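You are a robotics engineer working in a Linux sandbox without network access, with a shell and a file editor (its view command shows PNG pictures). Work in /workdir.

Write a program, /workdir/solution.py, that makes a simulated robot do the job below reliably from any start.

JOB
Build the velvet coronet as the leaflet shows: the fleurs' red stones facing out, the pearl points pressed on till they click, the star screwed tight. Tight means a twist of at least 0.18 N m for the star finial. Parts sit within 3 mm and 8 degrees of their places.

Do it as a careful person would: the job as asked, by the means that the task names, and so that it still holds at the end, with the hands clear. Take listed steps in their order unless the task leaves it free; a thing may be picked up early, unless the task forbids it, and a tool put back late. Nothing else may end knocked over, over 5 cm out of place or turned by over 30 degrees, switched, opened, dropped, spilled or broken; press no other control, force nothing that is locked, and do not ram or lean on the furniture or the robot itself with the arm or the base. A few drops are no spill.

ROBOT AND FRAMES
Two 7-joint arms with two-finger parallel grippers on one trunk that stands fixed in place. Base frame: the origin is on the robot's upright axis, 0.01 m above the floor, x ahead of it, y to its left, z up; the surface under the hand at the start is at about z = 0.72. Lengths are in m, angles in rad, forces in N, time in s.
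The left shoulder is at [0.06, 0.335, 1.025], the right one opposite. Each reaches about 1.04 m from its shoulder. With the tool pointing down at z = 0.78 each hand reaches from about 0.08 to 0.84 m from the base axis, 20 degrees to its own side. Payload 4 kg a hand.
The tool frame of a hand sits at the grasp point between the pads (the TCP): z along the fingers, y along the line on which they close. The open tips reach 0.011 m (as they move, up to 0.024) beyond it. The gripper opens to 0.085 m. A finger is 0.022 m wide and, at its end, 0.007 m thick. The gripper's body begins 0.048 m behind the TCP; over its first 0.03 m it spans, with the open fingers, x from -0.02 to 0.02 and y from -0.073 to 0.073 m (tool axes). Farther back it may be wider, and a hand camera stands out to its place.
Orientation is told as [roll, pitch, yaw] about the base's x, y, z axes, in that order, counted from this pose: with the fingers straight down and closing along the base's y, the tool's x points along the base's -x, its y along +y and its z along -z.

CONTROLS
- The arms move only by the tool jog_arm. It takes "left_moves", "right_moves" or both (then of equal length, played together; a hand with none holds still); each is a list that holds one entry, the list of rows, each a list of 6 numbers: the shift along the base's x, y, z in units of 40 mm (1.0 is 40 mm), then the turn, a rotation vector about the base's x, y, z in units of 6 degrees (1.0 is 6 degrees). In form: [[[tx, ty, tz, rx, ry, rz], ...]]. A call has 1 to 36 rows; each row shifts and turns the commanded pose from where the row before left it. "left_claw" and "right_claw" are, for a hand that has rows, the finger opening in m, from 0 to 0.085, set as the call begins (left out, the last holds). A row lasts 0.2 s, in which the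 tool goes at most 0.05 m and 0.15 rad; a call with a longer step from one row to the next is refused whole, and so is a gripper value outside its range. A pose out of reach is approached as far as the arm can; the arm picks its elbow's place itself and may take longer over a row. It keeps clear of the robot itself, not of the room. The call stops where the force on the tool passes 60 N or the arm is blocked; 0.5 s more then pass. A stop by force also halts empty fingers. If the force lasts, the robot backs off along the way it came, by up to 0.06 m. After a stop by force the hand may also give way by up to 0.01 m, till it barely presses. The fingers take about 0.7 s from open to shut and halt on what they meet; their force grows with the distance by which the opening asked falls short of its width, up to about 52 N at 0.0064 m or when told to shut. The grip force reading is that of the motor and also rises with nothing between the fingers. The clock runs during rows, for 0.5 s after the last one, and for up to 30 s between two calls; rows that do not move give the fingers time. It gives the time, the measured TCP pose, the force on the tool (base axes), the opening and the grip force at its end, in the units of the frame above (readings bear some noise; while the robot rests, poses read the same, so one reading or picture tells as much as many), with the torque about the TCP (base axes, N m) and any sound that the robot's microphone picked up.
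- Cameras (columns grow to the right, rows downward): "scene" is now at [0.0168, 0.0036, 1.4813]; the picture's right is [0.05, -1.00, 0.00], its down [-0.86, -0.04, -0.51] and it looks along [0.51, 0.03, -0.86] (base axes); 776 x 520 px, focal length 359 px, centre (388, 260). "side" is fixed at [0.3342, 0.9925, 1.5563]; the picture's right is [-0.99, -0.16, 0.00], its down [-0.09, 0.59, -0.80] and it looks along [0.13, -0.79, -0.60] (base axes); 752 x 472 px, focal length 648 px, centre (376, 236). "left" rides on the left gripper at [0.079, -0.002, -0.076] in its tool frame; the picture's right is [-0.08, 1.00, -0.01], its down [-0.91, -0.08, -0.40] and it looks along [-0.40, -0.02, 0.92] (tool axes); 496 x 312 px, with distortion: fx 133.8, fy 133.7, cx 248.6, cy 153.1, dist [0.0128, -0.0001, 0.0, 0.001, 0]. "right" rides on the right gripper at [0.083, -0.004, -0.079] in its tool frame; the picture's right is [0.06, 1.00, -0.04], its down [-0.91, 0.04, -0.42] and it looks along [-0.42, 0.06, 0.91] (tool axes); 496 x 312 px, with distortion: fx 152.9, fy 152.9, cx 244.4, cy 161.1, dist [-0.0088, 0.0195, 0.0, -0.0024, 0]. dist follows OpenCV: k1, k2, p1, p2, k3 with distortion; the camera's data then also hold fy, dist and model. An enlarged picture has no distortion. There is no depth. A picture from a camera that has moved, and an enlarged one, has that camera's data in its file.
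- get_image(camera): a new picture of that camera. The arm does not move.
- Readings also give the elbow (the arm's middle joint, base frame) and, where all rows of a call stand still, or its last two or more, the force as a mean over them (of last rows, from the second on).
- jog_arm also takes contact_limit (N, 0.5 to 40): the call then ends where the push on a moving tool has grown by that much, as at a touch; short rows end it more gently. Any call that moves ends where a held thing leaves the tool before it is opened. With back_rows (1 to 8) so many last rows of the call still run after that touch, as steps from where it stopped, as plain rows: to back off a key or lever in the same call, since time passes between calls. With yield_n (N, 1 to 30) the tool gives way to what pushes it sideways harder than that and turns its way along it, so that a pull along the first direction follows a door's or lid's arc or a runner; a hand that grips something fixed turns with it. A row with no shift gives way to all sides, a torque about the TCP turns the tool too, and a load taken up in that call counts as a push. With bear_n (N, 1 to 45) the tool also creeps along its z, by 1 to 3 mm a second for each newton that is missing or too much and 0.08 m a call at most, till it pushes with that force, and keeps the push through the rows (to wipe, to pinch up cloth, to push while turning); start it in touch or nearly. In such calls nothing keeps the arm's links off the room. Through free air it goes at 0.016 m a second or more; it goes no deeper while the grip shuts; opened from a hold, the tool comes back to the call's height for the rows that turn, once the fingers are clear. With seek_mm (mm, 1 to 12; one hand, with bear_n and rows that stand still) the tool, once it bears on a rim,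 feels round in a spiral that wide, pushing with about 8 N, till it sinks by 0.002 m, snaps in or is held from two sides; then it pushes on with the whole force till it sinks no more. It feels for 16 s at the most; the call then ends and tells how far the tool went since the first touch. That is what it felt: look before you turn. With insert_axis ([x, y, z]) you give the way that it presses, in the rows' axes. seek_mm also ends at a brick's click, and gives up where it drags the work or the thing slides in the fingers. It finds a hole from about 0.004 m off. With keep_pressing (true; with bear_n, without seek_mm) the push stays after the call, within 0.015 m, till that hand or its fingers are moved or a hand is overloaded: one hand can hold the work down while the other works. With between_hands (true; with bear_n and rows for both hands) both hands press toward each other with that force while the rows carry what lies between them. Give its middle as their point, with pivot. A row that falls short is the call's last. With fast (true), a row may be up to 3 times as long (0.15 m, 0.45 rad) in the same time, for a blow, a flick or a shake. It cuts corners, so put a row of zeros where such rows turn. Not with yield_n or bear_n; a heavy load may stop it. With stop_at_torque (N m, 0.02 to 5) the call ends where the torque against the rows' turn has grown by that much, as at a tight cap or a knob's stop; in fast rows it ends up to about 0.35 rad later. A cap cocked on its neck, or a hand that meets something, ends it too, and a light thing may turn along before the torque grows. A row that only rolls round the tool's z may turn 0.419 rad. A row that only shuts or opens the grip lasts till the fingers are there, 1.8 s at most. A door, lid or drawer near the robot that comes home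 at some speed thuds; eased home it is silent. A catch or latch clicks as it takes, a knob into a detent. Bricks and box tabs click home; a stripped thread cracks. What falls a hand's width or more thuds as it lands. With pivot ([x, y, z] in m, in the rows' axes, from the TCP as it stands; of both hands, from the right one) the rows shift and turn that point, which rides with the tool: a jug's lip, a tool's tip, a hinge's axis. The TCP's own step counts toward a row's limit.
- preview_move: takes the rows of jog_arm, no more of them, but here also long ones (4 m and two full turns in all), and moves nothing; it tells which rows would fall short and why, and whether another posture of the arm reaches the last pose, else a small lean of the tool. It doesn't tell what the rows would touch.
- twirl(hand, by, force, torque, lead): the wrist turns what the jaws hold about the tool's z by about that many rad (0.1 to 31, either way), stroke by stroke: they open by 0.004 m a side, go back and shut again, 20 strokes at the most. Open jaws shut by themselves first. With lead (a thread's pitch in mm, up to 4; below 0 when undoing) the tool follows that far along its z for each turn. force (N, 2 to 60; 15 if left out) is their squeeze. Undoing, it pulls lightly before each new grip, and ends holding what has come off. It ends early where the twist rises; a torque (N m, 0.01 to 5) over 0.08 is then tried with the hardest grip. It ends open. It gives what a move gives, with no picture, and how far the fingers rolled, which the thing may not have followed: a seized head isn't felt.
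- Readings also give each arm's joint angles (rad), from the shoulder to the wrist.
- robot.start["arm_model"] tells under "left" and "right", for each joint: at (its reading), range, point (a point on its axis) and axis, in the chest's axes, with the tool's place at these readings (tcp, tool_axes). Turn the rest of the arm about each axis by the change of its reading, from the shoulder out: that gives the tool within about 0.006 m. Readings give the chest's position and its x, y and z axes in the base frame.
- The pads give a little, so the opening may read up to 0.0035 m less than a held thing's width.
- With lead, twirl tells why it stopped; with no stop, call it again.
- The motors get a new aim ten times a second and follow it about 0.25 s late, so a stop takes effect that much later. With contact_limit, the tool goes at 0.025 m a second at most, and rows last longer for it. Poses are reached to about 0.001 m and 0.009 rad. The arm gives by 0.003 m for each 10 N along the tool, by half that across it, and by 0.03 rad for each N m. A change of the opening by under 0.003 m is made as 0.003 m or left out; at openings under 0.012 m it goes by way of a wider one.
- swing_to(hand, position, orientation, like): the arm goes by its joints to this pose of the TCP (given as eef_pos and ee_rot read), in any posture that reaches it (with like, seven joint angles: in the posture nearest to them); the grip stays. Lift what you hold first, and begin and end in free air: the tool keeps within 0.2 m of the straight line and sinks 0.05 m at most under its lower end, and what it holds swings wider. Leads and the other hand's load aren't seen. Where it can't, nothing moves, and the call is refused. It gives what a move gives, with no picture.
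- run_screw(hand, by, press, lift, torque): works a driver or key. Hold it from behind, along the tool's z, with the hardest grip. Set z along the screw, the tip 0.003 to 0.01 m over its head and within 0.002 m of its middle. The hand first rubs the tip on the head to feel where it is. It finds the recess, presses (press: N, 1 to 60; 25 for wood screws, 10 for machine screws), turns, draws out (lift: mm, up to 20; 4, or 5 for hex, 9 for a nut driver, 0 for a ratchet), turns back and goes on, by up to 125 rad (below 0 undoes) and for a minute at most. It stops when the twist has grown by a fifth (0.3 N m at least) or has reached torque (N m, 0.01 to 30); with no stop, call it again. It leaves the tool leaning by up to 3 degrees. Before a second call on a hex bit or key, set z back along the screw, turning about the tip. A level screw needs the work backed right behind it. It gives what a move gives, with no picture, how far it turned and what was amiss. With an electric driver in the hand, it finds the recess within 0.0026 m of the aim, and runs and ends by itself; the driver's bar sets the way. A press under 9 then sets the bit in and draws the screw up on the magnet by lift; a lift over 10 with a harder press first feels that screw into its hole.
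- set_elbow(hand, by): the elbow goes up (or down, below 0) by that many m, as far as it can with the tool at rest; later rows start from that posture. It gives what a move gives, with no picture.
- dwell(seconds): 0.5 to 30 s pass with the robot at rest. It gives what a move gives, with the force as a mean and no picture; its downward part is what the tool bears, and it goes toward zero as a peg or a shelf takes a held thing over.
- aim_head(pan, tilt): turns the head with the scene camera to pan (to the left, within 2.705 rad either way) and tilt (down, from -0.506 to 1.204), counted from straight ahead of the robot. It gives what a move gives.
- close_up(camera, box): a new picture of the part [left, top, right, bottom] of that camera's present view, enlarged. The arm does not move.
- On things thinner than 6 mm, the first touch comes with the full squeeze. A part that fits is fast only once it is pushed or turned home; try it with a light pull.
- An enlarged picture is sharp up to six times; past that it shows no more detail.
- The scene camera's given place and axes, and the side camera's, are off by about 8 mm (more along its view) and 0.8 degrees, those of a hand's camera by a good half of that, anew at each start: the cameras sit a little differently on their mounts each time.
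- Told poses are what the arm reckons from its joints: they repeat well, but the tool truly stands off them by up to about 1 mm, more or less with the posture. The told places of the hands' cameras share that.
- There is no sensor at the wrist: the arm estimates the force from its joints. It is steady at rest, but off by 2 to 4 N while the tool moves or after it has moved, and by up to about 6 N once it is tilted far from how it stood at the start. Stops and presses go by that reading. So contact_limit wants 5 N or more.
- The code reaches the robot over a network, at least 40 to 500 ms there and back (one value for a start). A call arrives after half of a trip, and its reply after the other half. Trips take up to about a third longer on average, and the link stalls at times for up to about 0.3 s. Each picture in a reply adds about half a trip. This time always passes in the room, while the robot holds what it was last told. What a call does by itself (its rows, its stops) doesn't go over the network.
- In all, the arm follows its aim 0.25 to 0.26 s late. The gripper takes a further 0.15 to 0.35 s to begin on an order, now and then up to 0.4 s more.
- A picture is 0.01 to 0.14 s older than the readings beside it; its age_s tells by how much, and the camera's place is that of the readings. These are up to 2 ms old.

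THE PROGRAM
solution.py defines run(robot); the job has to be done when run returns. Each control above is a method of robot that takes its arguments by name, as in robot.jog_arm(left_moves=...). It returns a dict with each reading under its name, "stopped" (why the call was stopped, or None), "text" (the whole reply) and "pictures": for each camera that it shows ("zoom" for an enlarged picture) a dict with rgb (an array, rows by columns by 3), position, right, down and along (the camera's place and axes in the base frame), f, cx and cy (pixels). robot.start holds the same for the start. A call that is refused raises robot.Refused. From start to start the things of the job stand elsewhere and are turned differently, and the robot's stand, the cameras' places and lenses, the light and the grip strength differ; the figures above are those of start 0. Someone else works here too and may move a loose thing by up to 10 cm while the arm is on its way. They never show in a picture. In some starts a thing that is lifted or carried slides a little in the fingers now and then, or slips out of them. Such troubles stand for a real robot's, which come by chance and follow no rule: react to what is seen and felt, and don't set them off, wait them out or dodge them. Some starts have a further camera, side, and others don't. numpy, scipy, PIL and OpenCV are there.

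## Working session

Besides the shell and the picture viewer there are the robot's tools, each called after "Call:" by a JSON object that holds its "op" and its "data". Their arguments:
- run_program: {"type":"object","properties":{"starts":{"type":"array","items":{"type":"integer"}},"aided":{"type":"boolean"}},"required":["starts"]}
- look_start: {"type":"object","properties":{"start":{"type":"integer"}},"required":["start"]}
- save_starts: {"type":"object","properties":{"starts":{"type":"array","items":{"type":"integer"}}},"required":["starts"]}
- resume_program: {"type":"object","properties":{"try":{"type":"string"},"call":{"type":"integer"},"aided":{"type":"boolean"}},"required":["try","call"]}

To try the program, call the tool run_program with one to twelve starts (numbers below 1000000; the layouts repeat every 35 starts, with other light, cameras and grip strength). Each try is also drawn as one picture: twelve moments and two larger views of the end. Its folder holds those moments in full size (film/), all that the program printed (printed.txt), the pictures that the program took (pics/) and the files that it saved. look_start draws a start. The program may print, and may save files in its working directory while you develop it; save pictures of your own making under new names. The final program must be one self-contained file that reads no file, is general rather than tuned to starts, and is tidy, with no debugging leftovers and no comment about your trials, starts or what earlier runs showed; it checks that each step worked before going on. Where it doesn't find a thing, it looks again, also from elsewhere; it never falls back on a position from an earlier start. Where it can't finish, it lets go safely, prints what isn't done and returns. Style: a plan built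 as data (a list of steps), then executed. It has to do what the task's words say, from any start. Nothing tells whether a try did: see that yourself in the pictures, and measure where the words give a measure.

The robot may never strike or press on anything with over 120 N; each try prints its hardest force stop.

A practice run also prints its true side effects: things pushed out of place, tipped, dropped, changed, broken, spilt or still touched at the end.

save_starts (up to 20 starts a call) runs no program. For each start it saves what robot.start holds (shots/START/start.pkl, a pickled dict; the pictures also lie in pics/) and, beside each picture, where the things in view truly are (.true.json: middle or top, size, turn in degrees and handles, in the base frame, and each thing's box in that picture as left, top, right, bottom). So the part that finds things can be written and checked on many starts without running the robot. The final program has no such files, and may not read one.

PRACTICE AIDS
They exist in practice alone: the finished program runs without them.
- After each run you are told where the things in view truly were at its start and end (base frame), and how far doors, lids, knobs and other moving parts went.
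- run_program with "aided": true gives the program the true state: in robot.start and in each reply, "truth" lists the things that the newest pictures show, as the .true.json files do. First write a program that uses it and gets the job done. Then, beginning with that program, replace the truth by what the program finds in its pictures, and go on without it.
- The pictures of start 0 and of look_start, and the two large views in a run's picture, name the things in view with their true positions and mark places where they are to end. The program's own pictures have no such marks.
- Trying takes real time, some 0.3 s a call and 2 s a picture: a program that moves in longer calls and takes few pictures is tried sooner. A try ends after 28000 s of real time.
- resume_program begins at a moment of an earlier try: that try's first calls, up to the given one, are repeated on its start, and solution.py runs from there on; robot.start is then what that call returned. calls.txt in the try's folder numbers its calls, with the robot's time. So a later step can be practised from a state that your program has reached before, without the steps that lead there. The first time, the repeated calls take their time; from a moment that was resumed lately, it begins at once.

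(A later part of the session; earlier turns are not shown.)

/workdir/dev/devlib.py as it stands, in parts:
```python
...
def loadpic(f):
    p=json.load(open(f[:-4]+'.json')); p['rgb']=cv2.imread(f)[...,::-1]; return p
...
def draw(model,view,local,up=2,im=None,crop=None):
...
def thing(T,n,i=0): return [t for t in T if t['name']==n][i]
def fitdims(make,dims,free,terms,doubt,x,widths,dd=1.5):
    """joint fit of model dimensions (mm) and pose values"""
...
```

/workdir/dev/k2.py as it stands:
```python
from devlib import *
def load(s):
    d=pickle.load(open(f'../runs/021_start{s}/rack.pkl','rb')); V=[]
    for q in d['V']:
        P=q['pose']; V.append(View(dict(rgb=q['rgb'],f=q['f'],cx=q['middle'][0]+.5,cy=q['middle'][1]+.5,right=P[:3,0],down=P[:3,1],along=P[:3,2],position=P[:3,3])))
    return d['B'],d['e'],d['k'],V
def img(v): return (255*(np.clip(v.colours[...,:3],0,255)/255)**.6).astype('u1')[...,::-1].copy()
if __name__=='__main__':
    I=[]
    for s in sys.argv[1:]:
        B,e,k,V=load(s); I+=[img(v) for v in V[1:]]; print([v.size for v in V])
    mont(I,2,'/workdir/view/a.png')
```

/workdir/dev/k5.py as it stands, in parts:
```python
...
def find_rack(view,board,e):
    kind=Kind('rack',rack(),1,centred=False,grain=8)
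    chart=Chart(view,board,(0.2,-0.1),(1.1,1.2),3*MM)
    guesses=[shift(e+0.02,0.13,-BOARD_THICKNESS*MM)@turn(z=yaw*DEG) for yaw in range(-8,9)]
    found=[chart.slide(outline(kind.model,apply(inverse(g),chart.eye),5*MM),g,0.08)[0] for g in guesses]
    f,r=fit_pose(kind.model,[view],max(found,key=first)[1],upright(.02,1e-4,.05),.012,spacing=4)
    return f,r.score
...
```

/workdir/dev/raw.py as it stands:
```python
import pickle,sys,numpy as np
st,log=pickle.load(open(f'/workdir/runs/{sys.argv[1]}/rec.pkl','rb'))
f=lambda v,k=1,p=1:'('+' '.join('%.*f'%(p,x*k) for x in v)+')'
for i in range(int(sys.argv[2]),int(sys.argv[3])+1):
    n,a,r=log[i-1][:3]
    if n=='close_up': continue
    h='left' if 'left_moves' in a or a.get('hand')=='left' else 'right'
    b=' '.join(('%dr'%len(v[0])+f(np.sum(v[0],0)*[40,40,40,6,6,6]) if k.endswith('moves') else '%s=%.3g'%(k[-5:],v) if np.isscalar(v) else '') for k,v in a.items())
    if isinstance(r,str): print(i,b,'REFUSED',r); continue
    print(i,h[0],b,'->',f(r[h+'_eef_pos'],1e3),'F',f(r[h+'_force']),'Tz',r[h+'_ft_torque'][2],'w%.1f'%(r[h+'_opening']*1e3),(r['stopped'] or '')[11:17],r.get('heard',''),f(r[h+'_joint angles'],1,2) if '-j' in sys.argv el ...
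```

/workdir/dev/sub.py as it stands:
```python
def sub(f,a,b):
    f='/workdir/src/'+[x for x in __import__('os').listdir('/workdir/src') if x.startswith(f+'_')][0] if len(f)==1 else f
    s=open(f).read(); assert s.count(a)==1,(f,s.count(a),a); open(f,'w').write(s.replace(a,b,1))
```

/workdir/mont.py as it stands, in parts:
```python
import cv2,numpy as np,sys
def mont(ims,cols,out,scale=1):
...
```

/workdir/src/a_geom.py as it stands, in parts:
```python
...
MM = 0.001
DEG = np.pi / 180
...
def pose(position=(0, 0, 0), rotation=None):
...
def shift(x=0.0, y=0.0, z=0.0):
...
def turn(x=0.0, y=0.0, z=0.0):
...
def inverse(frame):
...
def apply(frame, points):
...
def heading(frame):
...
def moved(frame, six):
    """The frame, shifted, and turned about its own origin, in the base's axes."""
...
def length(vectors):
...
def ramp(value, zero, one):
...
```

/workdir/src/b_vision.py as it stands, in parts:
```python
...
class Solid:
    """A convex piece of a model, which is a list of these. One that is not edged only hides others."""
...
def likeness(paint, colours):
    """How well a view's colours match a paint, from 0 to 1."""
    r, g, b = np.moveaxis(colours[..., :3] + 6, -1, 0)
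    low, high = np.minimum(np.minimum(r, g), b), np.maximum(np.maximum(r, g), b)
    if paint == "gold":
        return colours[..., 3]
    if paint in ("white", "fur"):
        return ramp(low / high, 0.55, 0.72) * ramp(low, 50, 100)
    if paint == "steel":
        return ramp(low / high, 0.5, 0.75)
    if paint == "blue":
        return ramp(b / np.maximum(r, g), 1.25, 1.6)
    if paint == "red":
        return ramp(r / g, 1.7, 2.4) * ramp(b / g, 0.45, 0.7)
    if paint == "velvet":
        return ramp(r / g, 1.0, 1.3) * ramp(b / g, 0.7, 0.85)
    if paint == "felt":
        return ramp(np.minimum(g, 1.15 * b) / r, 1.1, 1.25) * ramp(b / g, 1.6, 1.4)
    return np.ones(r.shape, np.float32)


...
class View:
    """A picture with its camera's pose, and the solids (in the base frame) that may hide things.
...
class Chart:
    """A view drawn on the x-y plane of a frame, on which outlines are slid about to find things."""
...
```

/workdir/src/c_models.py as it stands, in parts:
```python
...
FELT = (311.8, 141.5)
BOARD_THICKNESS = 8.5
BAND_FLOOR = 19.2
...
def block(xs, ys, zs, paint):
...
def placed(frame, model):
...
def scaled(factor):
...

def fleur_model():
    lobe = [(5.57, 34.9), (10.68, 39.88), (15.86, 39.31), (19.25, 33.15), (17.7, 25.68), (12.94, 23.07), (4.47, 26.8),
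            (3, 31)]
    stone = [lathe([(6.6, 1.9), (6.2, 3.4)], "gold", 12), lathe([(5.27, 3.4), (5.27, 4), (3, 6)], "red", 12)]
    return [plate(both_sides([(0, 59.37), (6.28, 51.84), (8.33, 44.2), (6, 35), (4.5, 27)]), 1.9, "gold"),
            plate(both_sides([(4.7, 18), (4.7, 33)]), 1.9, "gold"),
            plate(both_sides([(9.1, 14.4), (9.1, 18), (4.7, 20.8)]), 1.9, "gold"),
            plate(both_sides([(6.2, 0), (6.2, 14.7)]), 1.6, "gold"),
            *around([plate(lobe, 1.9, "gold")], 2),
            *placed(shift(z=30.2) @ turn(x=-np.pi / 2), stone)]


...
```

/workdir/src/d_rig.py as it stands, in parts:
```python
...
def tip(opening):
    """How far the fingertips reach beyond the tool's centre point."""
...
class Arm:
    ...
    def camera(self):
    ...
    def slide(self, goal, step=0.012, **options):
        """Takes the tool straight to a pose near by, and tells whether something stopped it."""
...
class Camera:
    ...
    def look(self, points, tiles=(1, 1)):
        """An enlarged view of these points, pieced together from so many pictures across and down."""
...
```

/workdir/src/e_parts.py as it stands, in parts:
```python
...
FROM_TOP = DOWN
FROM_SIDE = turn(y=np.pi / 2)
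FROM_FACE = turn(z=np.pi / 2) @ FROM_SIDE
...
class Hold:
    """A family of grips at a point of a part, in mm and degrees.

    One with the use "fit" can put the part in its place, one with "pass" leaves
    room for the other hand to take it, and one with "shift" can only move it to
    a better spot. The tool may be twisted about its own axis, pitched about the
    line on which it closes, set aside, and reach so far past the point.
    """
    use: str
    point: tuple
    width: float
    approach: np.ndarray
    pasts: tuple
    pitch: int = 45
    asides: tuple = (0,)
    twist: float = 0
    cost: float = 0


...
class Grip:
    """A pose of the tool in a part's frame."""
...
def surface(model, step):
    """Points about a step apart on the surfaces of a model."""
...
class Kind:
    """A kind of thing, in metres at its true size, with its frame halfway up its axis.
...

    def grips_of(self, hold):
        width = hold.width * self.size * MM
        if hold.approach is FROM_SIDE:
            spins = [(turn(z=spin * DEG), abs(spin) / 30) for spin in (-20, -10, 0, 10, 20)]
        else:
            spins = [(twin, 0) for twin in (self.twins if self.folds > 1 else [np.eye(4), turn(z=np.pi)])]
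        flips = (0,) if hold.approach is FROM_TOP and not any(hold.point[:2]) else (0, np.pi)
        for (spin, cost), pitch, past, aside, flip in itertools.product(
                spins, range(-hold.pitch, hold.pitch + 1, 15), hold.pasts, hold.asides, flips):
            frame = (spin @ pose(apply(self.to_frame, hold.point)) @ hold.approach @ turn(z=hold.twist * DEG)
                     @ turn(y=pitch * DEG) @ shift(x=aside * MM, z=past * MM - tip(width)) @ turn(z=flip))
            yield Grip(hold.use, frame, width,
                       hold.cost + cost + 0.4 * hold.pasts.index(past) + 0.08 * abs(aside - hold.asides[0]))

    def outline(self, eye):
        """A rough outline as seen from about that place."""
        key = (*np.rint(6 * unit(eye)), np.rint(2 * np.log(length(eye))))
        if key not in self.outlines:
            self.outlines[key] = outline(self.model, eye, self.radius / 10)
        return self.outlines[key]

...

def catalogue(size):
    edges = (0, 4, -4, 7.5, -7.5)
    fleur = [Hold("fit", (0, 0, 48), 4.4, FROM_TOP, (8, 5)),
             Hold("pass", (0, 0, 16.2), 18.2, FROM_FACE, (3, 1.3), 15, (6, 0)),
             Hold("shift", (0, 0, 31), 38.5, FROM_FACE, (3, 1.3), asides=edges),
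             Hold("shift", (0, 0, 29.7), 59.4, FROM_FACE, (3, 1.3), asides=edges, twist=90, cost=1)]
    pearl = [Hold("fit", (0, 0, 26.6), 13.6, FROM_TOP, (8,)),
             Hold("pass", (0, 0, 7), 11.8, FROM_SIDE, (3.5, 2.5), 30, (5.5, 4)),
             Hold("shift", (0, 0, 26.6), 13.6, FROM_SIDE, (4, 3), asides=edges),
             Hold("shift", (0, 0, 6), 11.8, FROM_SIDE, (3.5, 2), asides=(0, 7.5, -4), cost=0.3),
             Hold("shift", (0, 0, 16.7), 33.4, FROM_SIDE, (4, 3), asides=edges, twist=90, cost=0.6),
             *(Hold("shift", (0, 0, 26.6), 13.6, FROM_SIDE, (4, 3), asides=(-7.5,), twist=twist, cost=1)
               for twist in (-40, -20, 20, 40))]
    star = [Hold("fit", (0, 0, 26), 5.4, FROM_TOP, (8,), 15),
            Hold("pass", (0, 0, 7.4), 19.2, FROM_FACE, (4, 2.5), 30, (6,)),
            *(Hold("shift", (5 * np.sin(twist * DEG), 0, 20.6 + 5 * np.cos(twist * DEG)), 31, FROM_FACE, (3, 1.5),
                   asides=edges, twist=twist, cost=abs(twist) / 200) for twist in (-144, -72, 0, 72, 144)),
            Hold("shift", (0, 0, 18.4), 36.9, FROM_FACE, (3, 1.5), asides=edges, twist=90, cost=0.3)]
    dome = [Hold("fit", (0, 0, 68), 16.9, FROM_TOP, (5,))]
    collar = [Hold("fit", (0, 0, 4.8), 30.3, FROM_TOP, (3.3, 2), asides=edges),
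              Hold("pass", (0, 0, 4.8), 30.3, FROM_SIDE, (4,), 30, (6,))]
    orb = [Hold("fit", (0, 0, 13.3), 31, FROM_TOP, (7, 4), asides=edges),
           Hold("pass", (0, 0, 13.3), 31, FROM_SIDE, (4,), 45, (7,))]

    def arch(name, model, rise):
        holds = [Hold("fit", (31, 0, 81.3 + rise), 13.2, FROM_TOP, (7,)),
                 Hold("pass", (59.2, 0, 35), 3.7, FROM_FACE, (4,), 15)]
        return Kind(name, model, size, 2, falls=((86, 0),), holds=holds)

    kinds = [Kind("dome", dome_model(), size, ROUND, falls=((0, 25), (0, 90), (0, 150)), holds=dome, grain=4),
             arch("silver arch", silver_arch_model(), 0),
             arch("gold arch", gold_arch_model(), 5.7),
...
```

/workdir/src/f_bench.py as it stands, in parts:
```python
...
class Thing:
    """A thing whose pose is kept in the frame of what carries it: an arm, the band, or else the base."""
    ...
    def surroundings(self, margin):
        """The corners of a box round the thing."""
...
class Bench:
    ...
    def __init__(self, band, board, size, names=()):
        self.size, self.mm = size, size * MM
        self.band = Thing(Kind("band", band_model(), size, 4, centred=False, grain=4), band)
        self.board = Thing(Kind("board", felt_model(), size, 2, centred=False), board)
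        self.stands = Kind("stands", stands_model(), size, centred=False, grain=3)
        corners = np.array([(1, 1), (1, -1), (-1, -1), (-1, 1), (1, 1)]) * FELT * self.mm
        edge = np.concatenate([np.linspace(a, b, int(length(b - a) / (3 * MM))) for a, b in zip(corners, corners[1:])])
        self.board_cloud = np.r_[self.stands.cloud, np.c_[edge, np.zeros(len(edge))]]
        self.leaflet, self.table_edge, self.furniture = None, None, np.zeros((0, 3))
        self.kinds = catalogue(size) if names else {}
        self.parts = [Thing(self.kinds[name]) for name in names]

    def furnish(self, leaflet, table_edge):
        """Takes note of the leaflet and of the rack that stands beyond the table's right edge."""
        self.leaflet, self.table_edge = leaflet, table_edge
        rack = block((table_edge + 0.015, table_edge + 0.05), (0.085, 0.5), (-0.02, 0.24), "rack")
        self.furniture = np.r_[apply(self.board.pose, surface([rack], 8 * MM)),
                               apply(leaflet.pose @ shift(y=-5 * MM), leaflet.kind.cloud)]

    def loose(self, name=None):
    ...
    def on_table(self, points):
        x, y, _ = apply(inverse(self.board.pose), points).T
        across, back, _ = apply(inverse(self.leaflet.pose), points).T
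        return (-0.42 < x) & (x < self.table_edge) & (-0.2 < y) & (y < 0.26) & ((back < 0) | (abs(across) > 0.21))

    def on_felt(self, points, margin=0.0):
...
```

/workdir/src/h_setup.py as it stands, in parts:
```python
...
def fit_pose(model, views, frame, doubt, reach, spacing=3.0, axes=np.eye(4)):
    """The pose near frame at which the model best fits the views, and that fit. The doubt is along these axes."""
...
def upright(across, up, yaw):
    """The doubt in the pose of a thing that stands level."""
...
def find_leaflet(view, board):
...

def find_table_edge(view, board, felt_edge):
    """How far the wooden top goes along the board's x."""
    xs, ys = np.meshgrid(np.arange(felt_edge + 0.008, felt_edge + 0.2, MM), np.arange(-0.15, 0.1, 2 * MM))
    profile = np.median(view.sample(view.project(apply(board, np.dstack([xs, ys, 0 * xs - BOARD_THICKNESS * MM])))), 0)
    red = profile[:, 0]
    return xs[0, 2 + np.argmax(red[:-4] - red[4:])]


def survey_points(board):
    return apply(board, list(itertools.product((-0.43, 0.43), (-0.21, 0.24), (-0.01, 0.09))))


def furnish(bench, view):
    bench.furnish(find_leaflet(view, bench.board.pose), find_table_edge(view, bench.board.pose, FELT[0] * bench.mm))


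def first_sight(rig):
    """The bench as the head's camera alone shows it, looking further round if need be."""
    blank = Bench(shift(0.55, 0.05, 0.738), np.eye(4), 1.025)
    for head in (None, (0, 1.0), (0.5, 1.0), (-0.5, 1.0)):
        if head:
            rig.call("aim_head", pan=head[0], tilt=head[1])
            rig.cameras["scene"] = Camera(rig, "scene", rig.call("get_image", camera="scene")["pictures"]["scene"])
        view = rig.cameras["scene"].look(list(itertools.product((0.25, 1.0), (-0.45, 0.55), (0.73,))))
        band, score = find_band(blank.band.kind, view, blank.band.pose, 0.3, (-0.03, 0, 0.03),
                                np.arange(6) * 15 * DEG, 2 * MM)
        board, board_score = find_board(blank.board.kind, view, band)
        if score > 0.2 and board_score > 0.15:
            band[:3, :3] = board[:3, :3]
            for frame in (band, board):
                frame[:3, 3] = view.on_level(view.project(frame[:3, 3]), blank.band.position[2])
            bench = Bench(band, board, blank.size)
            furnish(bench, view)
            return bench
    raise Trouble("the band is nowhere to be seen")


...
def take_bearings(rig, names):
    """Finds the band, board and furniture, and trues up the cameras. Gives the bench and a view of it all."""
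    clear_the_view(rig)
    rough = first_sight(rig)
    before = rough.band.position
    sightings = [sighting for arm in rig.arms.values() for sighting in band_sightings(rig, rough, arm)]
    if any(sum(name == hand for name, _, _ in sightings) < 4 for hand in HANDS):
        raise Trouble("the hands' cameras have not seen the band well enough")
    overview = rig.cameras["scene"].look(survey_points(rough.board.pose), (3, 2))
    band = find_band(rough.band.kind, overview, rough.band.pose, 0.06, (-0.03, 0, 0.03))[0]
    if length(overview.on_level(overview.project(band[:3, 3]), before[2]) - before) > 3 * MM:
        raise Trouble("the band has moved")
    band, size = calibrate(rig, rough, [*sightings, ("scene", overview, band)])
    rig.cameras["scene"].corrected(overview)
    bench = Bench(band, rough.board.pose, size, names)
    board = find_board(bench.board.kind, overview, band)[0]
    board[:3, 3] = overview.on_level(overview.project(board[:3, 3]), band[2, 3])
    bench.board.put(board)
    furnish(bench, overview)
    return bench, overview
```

View /workdir/view/a.png

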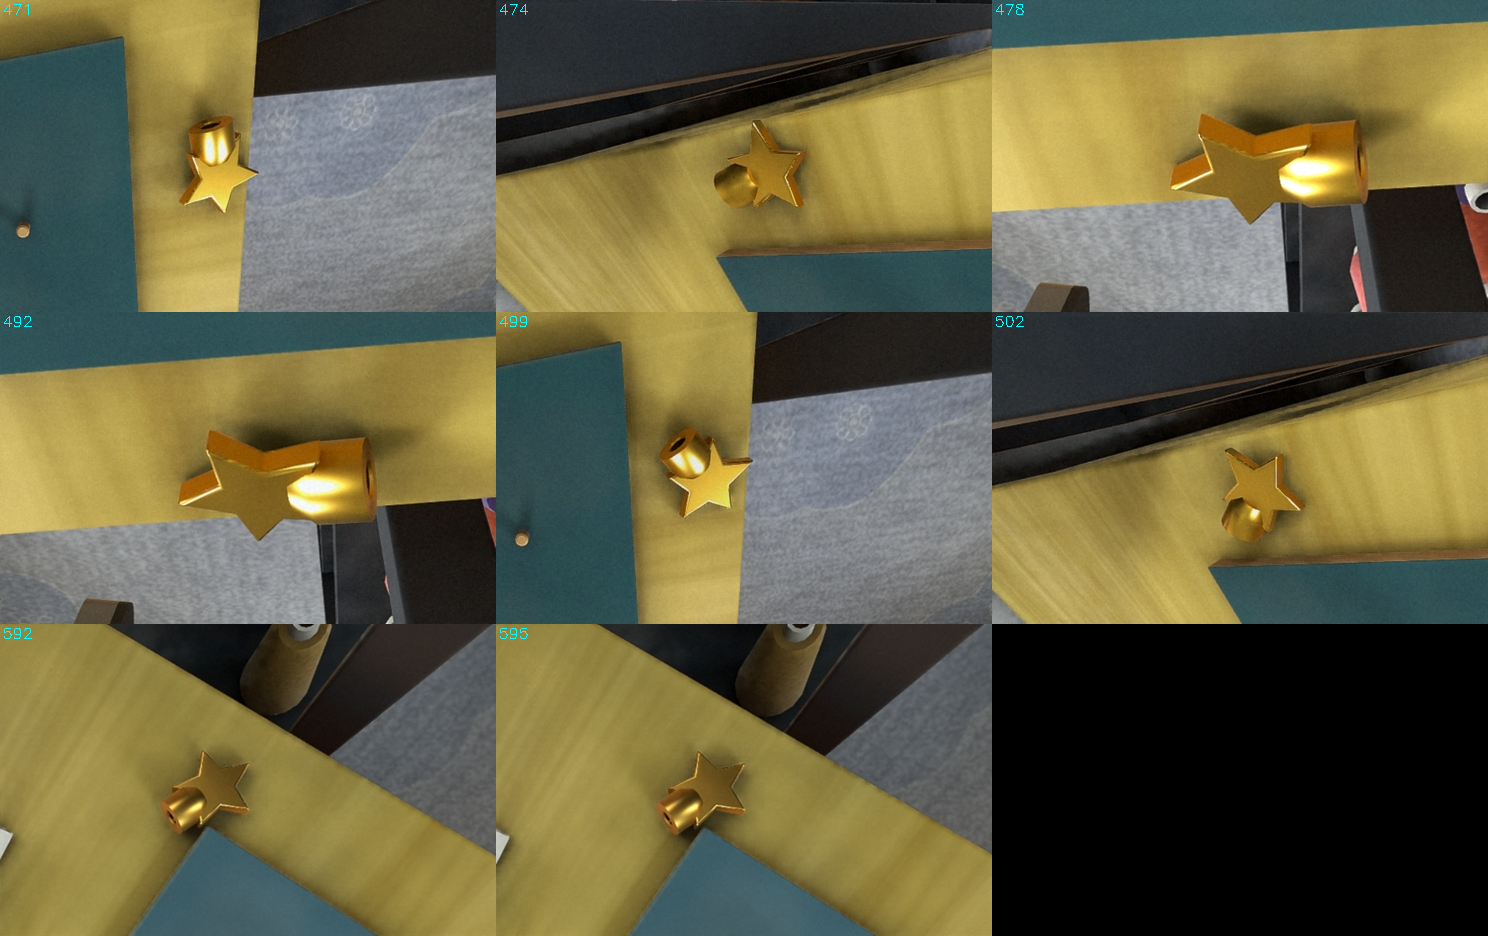

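```bash
cd /workdir && sed -i "s/if n=='close_up': continue/if n in ('close_up','preview_move'): continue/" dev/raw.py && python3 dev/raw.py 020_start4 475 496 -j; for s in 2 3 4 6 7 8 9 17; do echo $s $(grep -h 'close_in' runs/020_start$s/trace.txt | grep -v ' fit ' | awk '{print substr($3,1,1) $4 $5 "/" $9}'); done
```

```text
476 r 36r(59.2 -18.1 77.3 -31.1 8.6 187.5) _claw=0.0462 -> (721.4 -244.5 876.6) F (-1.5 0.6 -0.9) Tz 0.22 w46.1   (0.04 1.03 -0.62 0.91 0.84 1.36 1.11)
477 r 6r(23.3 -23.1 -89.9 -3.7 -1.9 -0.0) _claw=0.0462 -> (745.0 -268.0 786.7) F (1.1 -1.3 -0.2) Tz 0.11 w46.1   (0.04 1.16 -0.56 0.93 0.94 1.22 1.04)
479 r 9r(5.9 -13.0 -37.7 0.1 -0.2 0.2) limit=10 -> (751.0 -280.9 749.3) F (0.6 -1.0 -1.0) Tz 0.01 w46.1   (0.03 1.21 -0.53 0.94 0.96 1.15 1.02)
480 r 3r(0.0 0.0 0.0 0.0 0.0 0.0) _claw=0 -> (751.3 -280.3 749.3) F (-0.4 -0.9 -0.8) Tz 0.09 w39.1   (0.03 1.22 -0.53 0.93 0.96 1.15 1.02)
481 r 3r(0.0 0.0 0.0 0.0 0.0 0.0) _claw=0.0462 -> (751.3 -280.3 749.3) F (-0.6 -1.2 -0.9) Tz 0.09 w46.1   (0.03 1.22 -0.53 0.93 0.96 1.15 1.02)
482 r 4r(-6.7 12.6 37.3 0.0 0.0 0.0) -> (743.9 -267.6 785.7) F (0.9 -1.3 -2.7) Tz 0.2 w46.1   (0.04 1.16 -0.57 0.95 0.96 1.21 1.02)
484 r 27r(-59.2 65.1 19.8 26.8 -5.7 -95.3) -> (686.2 -203.4 805.9) F (0.1 -0.4 0.2) Tz 0.02 w46.1   (-0.00 1.06 -0.50 1.00 0.47 1.18 -0.45)
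487 r 15r(-23.8 -23.7 -6.7 28.8 -3.6 -87.6) -> (661.8 -227.6 799.1) F (-0.7 1.3 -0.5) Tz 0.16 w46.1   (-0.17 0.84 -0.34 1.58 -0.05 0.45 -1.55)
490 r 36r(81.3 -40.5 2.3 -35.5 7.7 185.4) _claw=0.0362 -> (743.7 -267.8 800.5) F (-0.1 1.1 -1.5) Tz 0.11 w36.0   (0.04 1.17 -0.59 0.89 0.96 1.29 1.02)
491 r 2r(-0.2 0.1 -14.7 0.0 -0.0 -0.0) _claw=0.0362 -> (743.9 -267.1 787.1) F (-2.0 0.6 -2.3) Tz 0.14 w36.0   (0.04 1.19 -0.61 0.89 0.99 1.27 1.00)
493 r 9r(5.0 -13.4 -37.8 0.4 -0.5 0.0) limit=10 -> (749.2 -280.9 749.3) F (1.8 -0.9 0.1) Tz 0.23 w36.0   (0.02 1.24 -0.59 0.91 1.00 1.20 0.99)
494 r 3r(0.0 0.0 0.0 0.0 0.0 0.0) _claw=0 -> (749.2 -281.1 749.4) F (-0.3 -1.3 1.9) Tz 0.24 w20.3   (0.02 1.23 -0.59 0.91 1.00 1.20 0.99)
495 r 3r(0.0 0.0 0.0 0.0 0.0 0.0) _claw=0.0362 -> (749.4 -281.2 749.2) F (1.6 -1.5 2.2) Tz 0.23 w36.0   (0.02 1.24 -0.59 0.91 1.00 1.20 0.99)
496 r 4r(-6.2 12.9 37.4 0.0 0.0 0.0) -> (742.4 -267.5 785.6) F (-0.9 -1.2 -1.6) Tz 0.26 w36.0   (0.03 1.18 -0.60 0.92 0.98 1.24 0.99)
2 rpasstilt40/8.8 rpasstilt13/5.9 rpasstilt5/5.7 rpasstilt13/6.3
3 lpasstilt3/5.5 rpasstilt13/5.4 rpasstilt15/7.0
4 rpasstilt2/4.3 rpasstilt5/4.3 rpasstilt10/6.6 rshifttilt21/14.0 rshifttilt21/13.7
6 rpasstilt5/5.4 rpasstilt2/4.5 rpasstilt6/4.4 rpasstilt32/8.9
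7 rpasstilt3/4.2 lpasstilt2/4.8 lpasstilt13/5.0
8 rshifttilt3/10.8 rpasstilt5/4.9 rshifttilt7/12.1 rpasstilt6/4.2 rshifttilt4/12.7 rpasstilt5/4.3 rshifttilt23/13.2 rpasstilt3/4.3 rpasstilt25/8.2
9 lpasstilt2/5.9 rpasstilt14/5.9 lpasstilt29/8.0 lpasstilt30/10.9 lpasstilt2/4.4
17 rpasstilt3/4.5 lpasstilt4/5.1 rshifttilt18/12.7 lpasstilt11/5.1
```

```bash
cd /workdir
cd dev && python3 - <<'E'
from sub import sub
sub('c','''def fleur_model():''','''def rack_model():
    """The side of the rack that stands beyond the table's right edge."""
    return ([block((0, 23), (y, y + 23), (0, 230), "rack") for y in (0, 260.5)]
            + [block((0, 23), (0, 283.5), (z - 23, z), "rack") for z in (80, 230)])


def fleur_model():''')
sub('f','''        self.leaflet, self.table_edge, self.furniture = None, None, np.zeros((0, 3))''','''        self.leaflet, self.rack, self.furniture = None, None, np.zeros((0, 3))''')
sub('f','''    def furnish(self, leaflet, table_edge):
        """Takes note of the leaflet and of the rack that stands beyond the table's right edge."""
        self.leaflet, self.table_edge = leaflet, table_edge
        rack = block((table_edge + 0.015, table_edge + 0.05), (0.085, 0.5), (-0.02, 0.24), "rack")
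        self.furniture = np.r_[apply(self.board.pose, surface([rack], 8 * MM)),
                               apply(leaflet.pose @ shift(y=-5 * MM), leaflet.kind.cloud)]
''','''    def furnish(self, leaflet, rack):
        self.leaflet, self.rack = leaflet, rack
        self.furniture = np.r_[surface([Solid(rack.surroundings(6 * MM), "rack")], 6 * MM),
                               apply(leaflet.pose @ shift(y=-5 * MM), leaflet.kind.cloud)]
''')
sub('f','''        return (-0.42 < x) & (x < self.table_edge) & (-0.2 < y)''','''        beyond = apply(inverse(self.rack.pose), points).T[0] + 0.02
        return (-0.42 < x) & (beyond < 0) & (-0.2 < y)''')
s=open('../src/h_setup.py').read()
a=s.index('def find_table_edge'); b=s.index('def survey_points')
s=s[:a]+'''def find_rack(camera, board):
    kind = Kind("rack", rack_model(), 1, centred=False)
    guesses = [shift(0.41, 0.12, -BOARD_THICKNESS * MM) @ turn(z=yaw * DEG) for yaw in range(-8, 9)]
    view = camera.look(Thing(kind, board @ guesses[8]).surroundings(0.06))
    chart = Chart(view, board, (0.1, -0.1), (1.2, 1.2), 3 * MM)
    found = [chart.slide(outline(kind.model, apply(inverse(guess), chart.eye), 5 * MM), guess, 0.07)[0]
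             for guess in guesses]
    return Thing(kind, fit_pose(kind.model, [view], max(found, key=first)[1], upright(0.02, 1e-4, 0.05), 0.012)[0])


'''+s[b:]
a=s.index('def furnish('); b=s.index('def first_sight')
s=s[:a]+'''def furnish(rig, bench, view):
    bench.furnish(find_leaflet(view, bench.board.pose), find_rack(rig.cameras["scene"], bench.board.pose))


'''+s[b:]
s=s.replace('furnish(bench, view)','furnish(rig, bench, view)').replace('furnish(bench, overview)','furnish(rig, bench, overview)')
open('../src/h_setup.py','w').write(s)
E
cat > k6.py <<'E'
from devlib import *
I=[]
for s in range(20):
    p=loadpic(f'../shots/{s}/pics/000_scene.png'); T=json.load(open(f'../shots/{s}/pics/000_scene.true.json'))['things']
    p['rgb']=cv2.resize(p['rgb'],None,fx=2,fy=2,interpolation=cv2.INTER_CUBIC); p['f']*=2;p['cx']*=2;p['cy']*=2
    v=View(p); t=thing(T,'coronet board'); c=t['centre']; B=shift(c[0],c[1],c[2]-.003)@turn(z=t['yaw']*DEG)
    class C: look=staticmethod(lambda *a:v)
    r=find_rack(C,B); L=inverse(B)@r.pose; print(s,'%.0f %.0f %.1f'%(L[0,3]*1e3,L[1,3]*1e3,heading(L)/DEG),end=' | ')
    I.append(draw(r.kind.model,v,inverse(v.pose)@r.pose,1,crop=240))
mont(I,7,'../view/a.png')
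E
OMP_NUM_THREADS=1 python3 k6.py
```

```text
0 372 58 0.8 | 1 400 129 -0.7 | 2 391 100 -0.8 | 3 391 123 -1.0 | 4 378 74 0.2 | 5 338 44 -2.5 | 6 384 74 0.4 | Traceback (most recent call last):
  File "/workdir/dev/k6.py", line 6, in <module>
    v=View(p); t=thing(T,'coronet board'); c=t['centre']; B=shift(c[0],c[1],c[2]-.003)@turn(z=t['yaw']*DEG)
                 ~~~~~^^^^^^^^^^^^^^^^^^^
  File "/workdir/dev/devlib.py", line 29, in thing
    def thing(T,n,i=0): return [t for t in T if t['name']==n][i]
                               ~~~~~~~~~~~~~~~~~~~~~~~~~~~~~~^^^
IndexError: list index out of range
```

View /workdir/view/a.png

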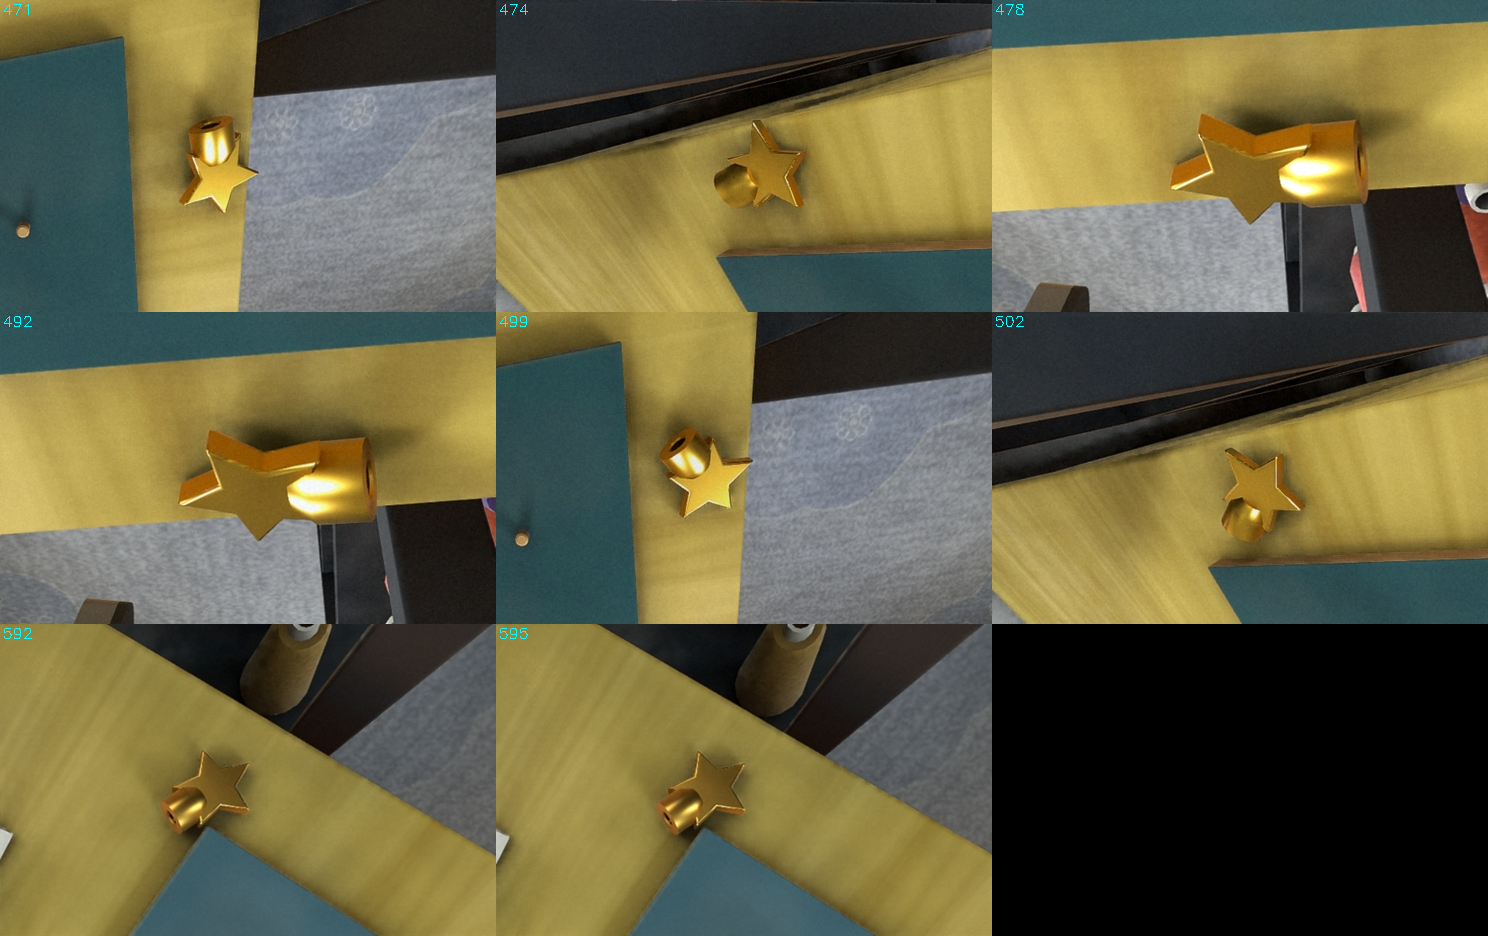

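```bash
cd /workdir/dev && cat > k7.py <<'E'
from k2 import *
def table(l=-790,r=-20,f=-305,b=315): return placed(scaled(MM),[block((l,r),(f,b),(-.3,0),'wood')])
I=[]
for s in (0,3,4,6,12,39):
    B,e,k,V=load(s)
    class C: look=staticmethod(lambda *a:V[1])
    F=find_rack(C,B).pose; D=dict(l=-790,r=-20,f=-305,b=315)
    terms=[(v,lambda six,v=v:inverse(v.pose)@moved(F,six)) for v in V[:2]]
    d,x=fitdims(table,D,list(D),terms,[1e-5]*6,np.zeros(6),[.04,.03,.02,.012,.008,.005,.003,.002],dd=30)
    I.append(cv2.resize(draw(table(**d),V[0],inverse(V[0].pose)@F,1),None,fx=.3,fy=.3,interpolation=cv2.INTER_AREA))
mont(I,2,'/workdir/view/a.png')
E
OMP_NUM_THREADS=1 python3 k7.py
```

```text
l=-794.32(0.06), r=-18.83(0.04), f=-314.35(0.04), b=311.41(0.13)
l=-785.81(0.04), r=-19.00(0.04), f=-315.59(0.03), b=311.54(0.44)
l=-776.58(0.05), r=-19.44(0.06), f=-306.98(0.04), b=391.17(0.17)
l=-773.12(0.05), r=-19.03(0.05), f=-320.22(0.04), b=257.32(0.19)
l=-789.10(0.12), r=-8.11(0.06), f=-336.79(0.05), b=311.46(0.14)
l=-778.60(0.04), r=-19.24(0.05), f=-318.33(0.04), b=310.22(0.17)
```

```bash
cd /workdir/dev && python3 - <<'E'
from sub import sub
sub('c','''def rack_model():
    """The side of the rack that stands beyond the table's right edge."""
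    return ([block((0, 23), (y, y + 23), (0, 230), "rack") for y in (0, 260.5)]
            + [block((0, 23), (0, 283.5), (z - 23, z), "rack") for z in (80, 230)])
''','''def table_model():
    """The table's top, from the middle of its right edge, and the side of the rack that stands next to it."""
    return [block((-TABLE[0], 0), (-TABLE[1], TABLE[1]), (-0.3, 0), "wood"),
            *(block((19, 42), (y, y + 23), (0, 230), "steel") for y in (1.5, 262)),
            *(block((19, 42), (1.5, 285), (z - 23, z), "steel") for z in (80, 230))]
''')
sub('c','''BOARD_THICKNESS =''','''TABLE = (765, 313)
BOARD_THICKNESS =''')
sub('b','''    if paint == "felt":''','''    if paint == "wood":
        return ramp(r / b, 1.1, 1.3)
    if paint == "felt":''')
sub('f','self.leaflet, self.rack, self.furniture','self.leaflet, self.table, self.furniture')
sub('f','''    def furnish(self, leaflet, rack):
        self.leaflet, self.rack = leaflet, rack
        self.furniture = np.r_[surface([Solid(rack.surroundings(6 * MM), "rack")], 6 * MM),
''','''    def furnish(self, leaflet, table):
        self.leaflet, self.table = leaflet, table
        rack = block((13, 48), (-5, 290), (-20, 236), "steel")
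        self.furniture = np.r_[apply(table, surface([rack], 6) * MM),
''')
sub('f','''        x, y, _ = apply(inverse(self.board.pose), points).T
        across, back, _ = apply(inverse(self.leaflet.pose), points).T
        beyond = apply(inverse(self.rack.pose), points).T[0] + 0.02
        return (-0.42 < x) & (beyond < 0) & (-0.2 < y) & (y < 0.26) & ((back < 0) | (abs(across) > 0.21))''','''        x, y, _ = apply(inverse(self.table), points).T / MM
        across, back, _ = apply(inverse(self.leaflet.pose), points).T
        return (-TABLE[0] < x) & (x < 3) & (abs(y) < TABLE[1] + 3) & ((back < 0) | (abs(across) > 0.21))''')
s=open('../src/h_setup.py').read()
a=s.index('def find_rack'); b=s.index('def survey_points')
s=s[:a]+'''def find_table(camera, board):
    model = placed(scaled(MM), table_model())
    view = camera.look(apply(board, list(itertools.product((0.3, 0.5), (-0.05, 0.46), (0, 0.24)))))
    chart = Chart(view, board, (0.1, -0.1), (1.2, 1.2), 3 * MM)
    guesses = [shift(0.39, 0.12, -BOARD_THICKNESS * MM) @ turn(z=yaw * DEG) for yaw in range(-8, 9)]
    found = [chart.slide(outline(model, apply(inverse(guess), chart.eye), 0.012), guess, 0.07)[0] for guess in guesses]
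    return fit_pose(model, [view], max(found, key=first)[1], upright(0.02, 1e-4, 0.05), 0.012, spacing=5)[0]


'''+s[b:]
open('../src/h_setup.py','w').write(s.replace('find_rack','find_table'))
E
cat > k6.py <<'E'
from k2 import *
I=[]; M=placed(scaled(MM),table_model())
def one(s,v,B):
    class C: look=staticmethod(lambda *a:v)
    r=find_table(C,B); L=inverse(B)@r; print(s,'%.0f %.0f %.1f'%(L[0,3]*1e3,L[1,3]*1e3,heading(L)/DEG),end=' | ')
    I.append(draw(M[1:],v,inverse(v.pose)@r,1,crop=200))
for s in (0,3,4,6,12,39): B,e,k,V=load(s); one(s,V[1],B)
print()
for s in range(20):
    p=loadpic(f'../shots/{s}/pics/000_scene.png'); T=json.load(open(f'../shots/{s}/pics/000_side.true.json'))['things']+json.load(open(f'../shots/{s}/pics/000_scene.true.json'))['things']
    p['rgb']=cv2.resize(p['rgb'],None,fx=2,fy=2,interpolation=cv2.INTER_CUBIC); p['f']*=2;p['cx']*=2;p['cy']*=2
    t=thing(T,'coronet band'); c=t['centre']; one(s,View(p),shift(c[0],c[1],c[2]-.076)@turn(z=t['yaw']*DEG))
mont(I,7,'../view/a.png')
E
OMP_NUM_THREADS=1 python3 k6.py
```

```text
0 399 109 -2.3 | 3 388 124 -0.4 | 4 375 116 -0.1 | 6 374 117 -0.1 | 12 381 120 0.4 | 39 375 117 -0.1 | 
0 382 116 -1.4 | 1 383 126 -0.2 | 2 374 92 -0.0 | 3 373 123 -1.0 | 4 362 76 0.4 | 5 365 120 2.9 | 6 364 71 0.2 | 7 433 124 -0.3 | 8 384 103 0.9 | 9 379 116 0.3 | 10 382 106 0.4 | 11 380 106 -0.2 | 12 383 130 2.9 | 13 393 145 1.1 | 14 375 89 -0.1 | 15 364 110 -0.1 | 16 385 123 0.1 | 17 378 34 -0.0 | 18 370 103 0.1 | 19 374 91 0.3 | 
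```

View /workdir/view/a.png

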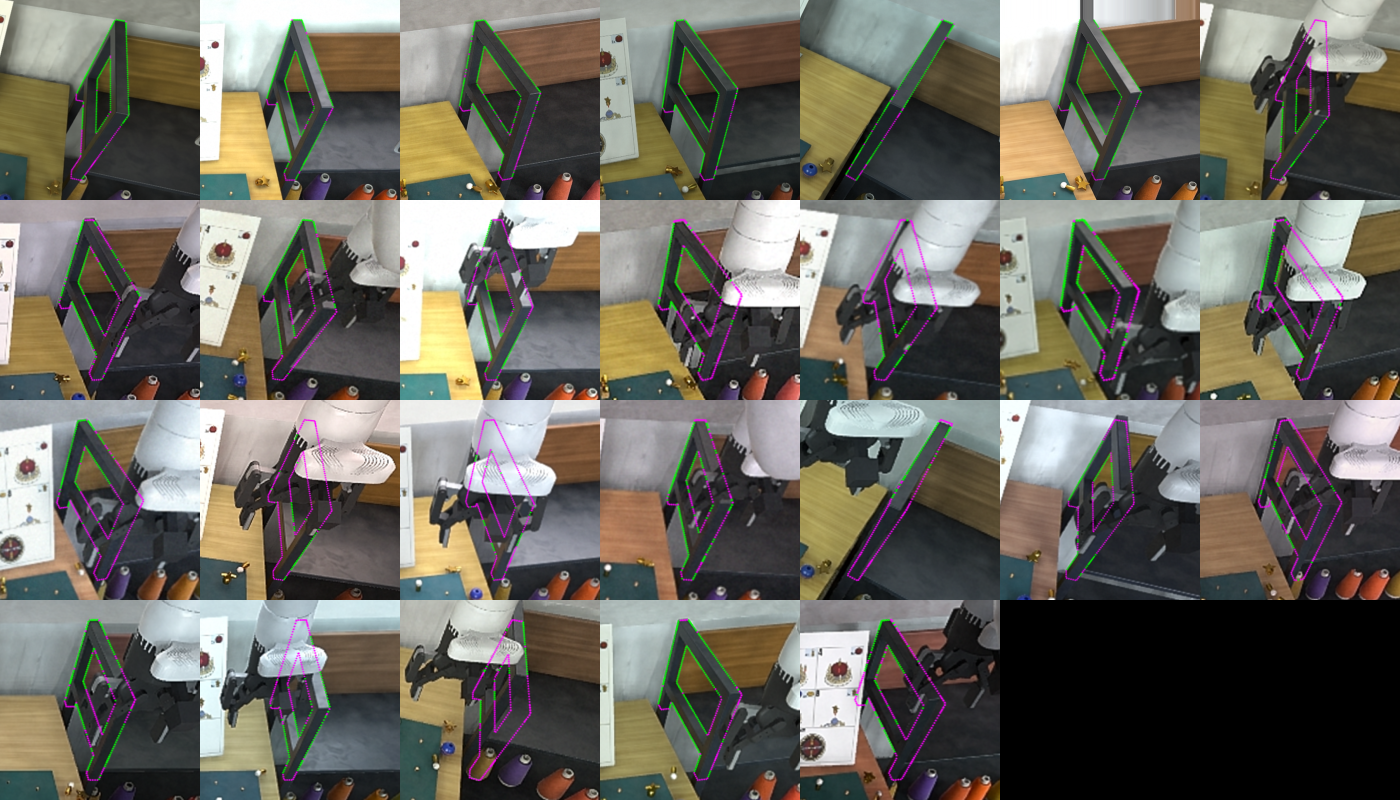

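```bash
cd /workdir/dev && python3 - <<'E'
from sub import sub
sub('e','''    point: tuple
    width: float
    approach''','''    point: tuple
    approach''')
s=open('../src/e_parts.py').read()
a=s.index('    def grips_of'); b=s.index('    def outline(self, eye)')
s=s[:a]+'''    def pinch(self, tips):
        """Where the pads meet the part from this pose of the fingertips, and how far from opposite that is."""
        x, y, z = apply(inverse(tips), self.cloud).T / MM
        between = (abs(x) < 12.5) & (abs(y) < 40) & (-37 < z) & (z < 1)
        ends = y[between].min(), y[between].max()
        spots = [np.c_[x, z][between & (abs(x) < 10) & (z < 0) & (abs(y - end) < 0.8)] for end in ends]
        return np.multiply(ends, MM), length(spots[0][:, None] - spots[1]).min(initial=99) / (np.ptp(ends) + 5)

    def grips_of(self, hold):
        if hold.approach is FROM_SIDE:
            spins = [(turn(z=spin * DEG), abs(spin) / 30) for spin in (-20, -10, 0, 10, 20)]
        else:
            spins = [(twin, 0) for twin in (self.twins if self.folds > 1 else [np.eye(4), turn(z=np.pi)])]
        flips = (0,) if hold.approach is FROM_TOP and not any(hold.point[:2]) else (0, np.pi)
        for (spin, cost), pitch, past, aside in itertools.product(
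                spins, range(-hold.pitch, hold.pitch + 1, 15), hold.pasts, hold.asides):
            tips = (spin @ pose(apply(self.to_frame, hold.point)) @ hold.approach @ turn(z=hold.twist * DEG)
                    @ turn(y=pitch * DEG) @ shift(x=aside * MM, z=past * MM))
            ends, skew = self.pinch(tips)
            cost += hold.cost + 0.4 * hold.pasts.index(past) + 0.08 * abs(aside - hold.asides[0])
            cost += 3 * ramp(skew, 0.15, 0.35)
            frame = tips @ shift(y=ends.mean(), z=-tip(np.ptp(ends)))
            yield from (Grip(hold.use, frame @ turn(z=flip), np.ptp(ends).round(4), cost) for flip in flips if skew < 0.35)

'''+s[b:]
a=s.index('def catalogue'); b=s.index('    def arch(name')
s=s[:a]+'''def catalogue(size):
    edges = (0, 4, -4, 7.5, -7.5)
    fleur = [Hold("fit", (0, 0, 48), FROM_TOP, (8, 5)),
             Hold("pass", (0, 0, 16.2), FROM_FACE, (3, 1.3), 15, (6,)),
             Hold("shift", (0, 0, 31), FROM_FACE, (3, 1.3), asides=edges),
             Hold("shift", (0, 0, 29.7), FROM_FACE, (3, 1.3), asides=edges, twist=90, cost=1)]
    pearl = [Hold("fit", (0, 0, 26.6), FROM_TOP, (8,)),
             Hold("pass", (0, 0, 7), FROM_SIDE, (3.5, 2.5), 30, (5.5, 4)),
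             Hold("shift", (0, 0, 26.6), FROM_SIDE, (4, 3), asides=edges),
             Hold("shift", (0, 0, 6), FROM_SIDE, (3.5, 2), asides=(0, 7.5, -4), cost=0.3),
             Hold("shift", (0, 0, 16.7), FROM_SIDE, (4, 3), asides=edges, twist=90, cost=0.6),
             *(Hold("shift", (0, 0, 26.6), FROM_SIDE, (4, 3), asides=(-7.5,), twist=twist, cost=1)
               for twist in (-40, -20, 20, 40))]
    star = [Hold("fit", (0, 0, 26), FROM_TOP, (8,), 15),
            Hold("pass", (0, 0, 7.4), FROM_FACE, (4, 2.5), 30, (6,)),
            *(Hold("shift", (0, 0, 20.6), FROM_FACE, (3, 1.5), asides=(0, 5, -5, 10, -10), twist=twist)
              for twist in range(-72, 91, 18))]
    dome = [Hold("fit", (0, 0, 68), FROM_TOP, (5,))]
    collar = [Hold("fit", (0, 0, 4.8), FROM_TOP, (3.3, 2), asides=edges),
              Hold("pass", (0, 0, 4.8), FROM_SIDE, (4,), 30, (6,))]
    orb = [Hold("fit", (0, 0, 13.3), FROM_TOP, (7, 4), asides=edges),
           Hold("pass", (0, 0, 13.3), FROM_SIDE, (4,), 45, (7,))]

'''+s[b:]
s=s.replace('81.3 + rise), 13.2, FROM','81.3 + rise), FROM').replace('35), 3.7, FROM','35), FROM')
open('../src/e_parts.py','w').write(s)
E
cat > g1.py <<'E'
from devlib import *
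_g=Kind.grips_of
def g(K,h):
    G=list(_g(K,h)); w=np.array([x.width for x in G])*1e3
    n=(5 if h.approach is FROM_SIDE else max(K.folds,2))*(2*h.pitch//15+1)*len(h.pasts)*len(h.asides)*(1 if h.approach is FROM_TOP and not any(h.point[:2]) else 2)
    print(K.name,h.use,h.twist,len(G),'/',n,np.percentile(w,[0,25,50,75,100]).round(1) if G else '','cost %.1f'%min([x.cost for x in G] or [9]))
    return G
Kind.grips_of=g
t=time.time(); catalogue(1); print(time.time()-t)
E
OMP_NUM_THREADS=1 python3 g1.py
```

```text
dome fit 0 168 / 168 [16.7 16.8 16.9 16.9 16.9] cost 0.0
silver arch fit 0 28 / 28 [13.2 13.2 13.2 13.2 13.2] cost 0.0
silver arch pass 0 12 / 12 [4.5 4.5 4.5 4.5 4.5] cost 0.0
gold arch fit 0 28 / 28 [13.2 13.2 13.2 13.2 13.2] cost 0.0
gold arch pass 0 12 / 12 [4.3 4.3 4.3 4.4 4.4] cost 0.0
orb fit 0 1680 / 1680 [32.1 32.1 32.1 32.2 32.2] cost 0.0
orb pass 0 70 / 70 [32.1 32.1 32.2 32.2 32.2] cost 0.0
fleur fit 0 24 / 28 [3.8 3.8 3.8 3.8 3.8] cost 0.0
fleur pass 0 12 / 24 [18.2 18.2 18.2 18.2 18.2] cost 0.0
fleur shift 0 280 / 280 [38.5 38.5 38.5 38.5 38.5] cost 0.0
fleur shift 90 280 / 280 [59.4 59.4 59.4 59.4 59.4] cost 1.0
pearl point fit 0 168 / 168 [13.5 13.5 13.5 13.5 13.5] cost 0.0
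pearl point pass 0 200 / 200 [11.6 11.6 11.7 11.8 11.8] cost 0.0
pearl point shift 0 700 / 700 [13.5 13.5 13.5 13.5 13.5] cost 0.0
pearl point shift 0 416 / 420 [11.6 11.6 11.7 11.8 13.5] cost 0.3
pearl point shift 90 700 / 700 [33.4 33.4 33.4 33.4 33.4] cost 0.6
pearl point shift -40 16 / 140 [13.5 13.6 13.6 13.6 13.6] cost 1.3
pearl point shift -20 140 / 140 [13.4 13.4 13.6 13.6 13.6] cost 1.0
pearl point shift 20 140 / 140 [13.4 13.4 13.6 13.6 13.9] cost 1.0
pearl point shift 40 18 / 140 [13.4 13.4 13.5 13.5 13.5] cost 1.3
star fit 0 2 / 6 [5.3 5.3 5.3 5.3 5.3] cost 0.0
star pass 0 40 / 40 [19.1 19.1 19.1 19.1 19.1] cost 0.0
star shift -72 192 / 280 [37.4 37.4 37.4 37.4 37.4] cost 0.0
star shift -54 168 / 280 [29.5 34.2 34.2 34.2 34.2] cost 0.0
star shift -36 132 / 280 [31.  31.  33.6 33.6 33.6] cost 0.0
star shift -18 226 / 280 [26.3 29.5 29.5 29.6 29.7] cost 0.8
star shift 0 180 / 280 [31. 31. 31. 31. 31.] cost 0.0
star shift 18 222 / 280 [26.3 29.5 29.5 29.6 29.7] cost 0.8
star shift 36 136 / 280 [31.  31.  33.6 33.6 33.6] cost 0.0
star shift 54 166 / 280 [29.5 34.2 34.2 34.2 34.2] cost 0.0
star shift 72 192 / 280 [37.4 37.4 37.4 37.4 37.4] cost 0.0
star shift 90 260 / 280 [36.9 36.9 36.9 36.9 36.9] cost 0.0
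collar fit 0 1680 / 1680 [30.2 30.2 30.2 30.3 30.3] cost 0.0
collar pass 0 50 / 50 [30.3 30.3 30.3 30.3 30.3] cost 0.0
1.6045737266540527
```

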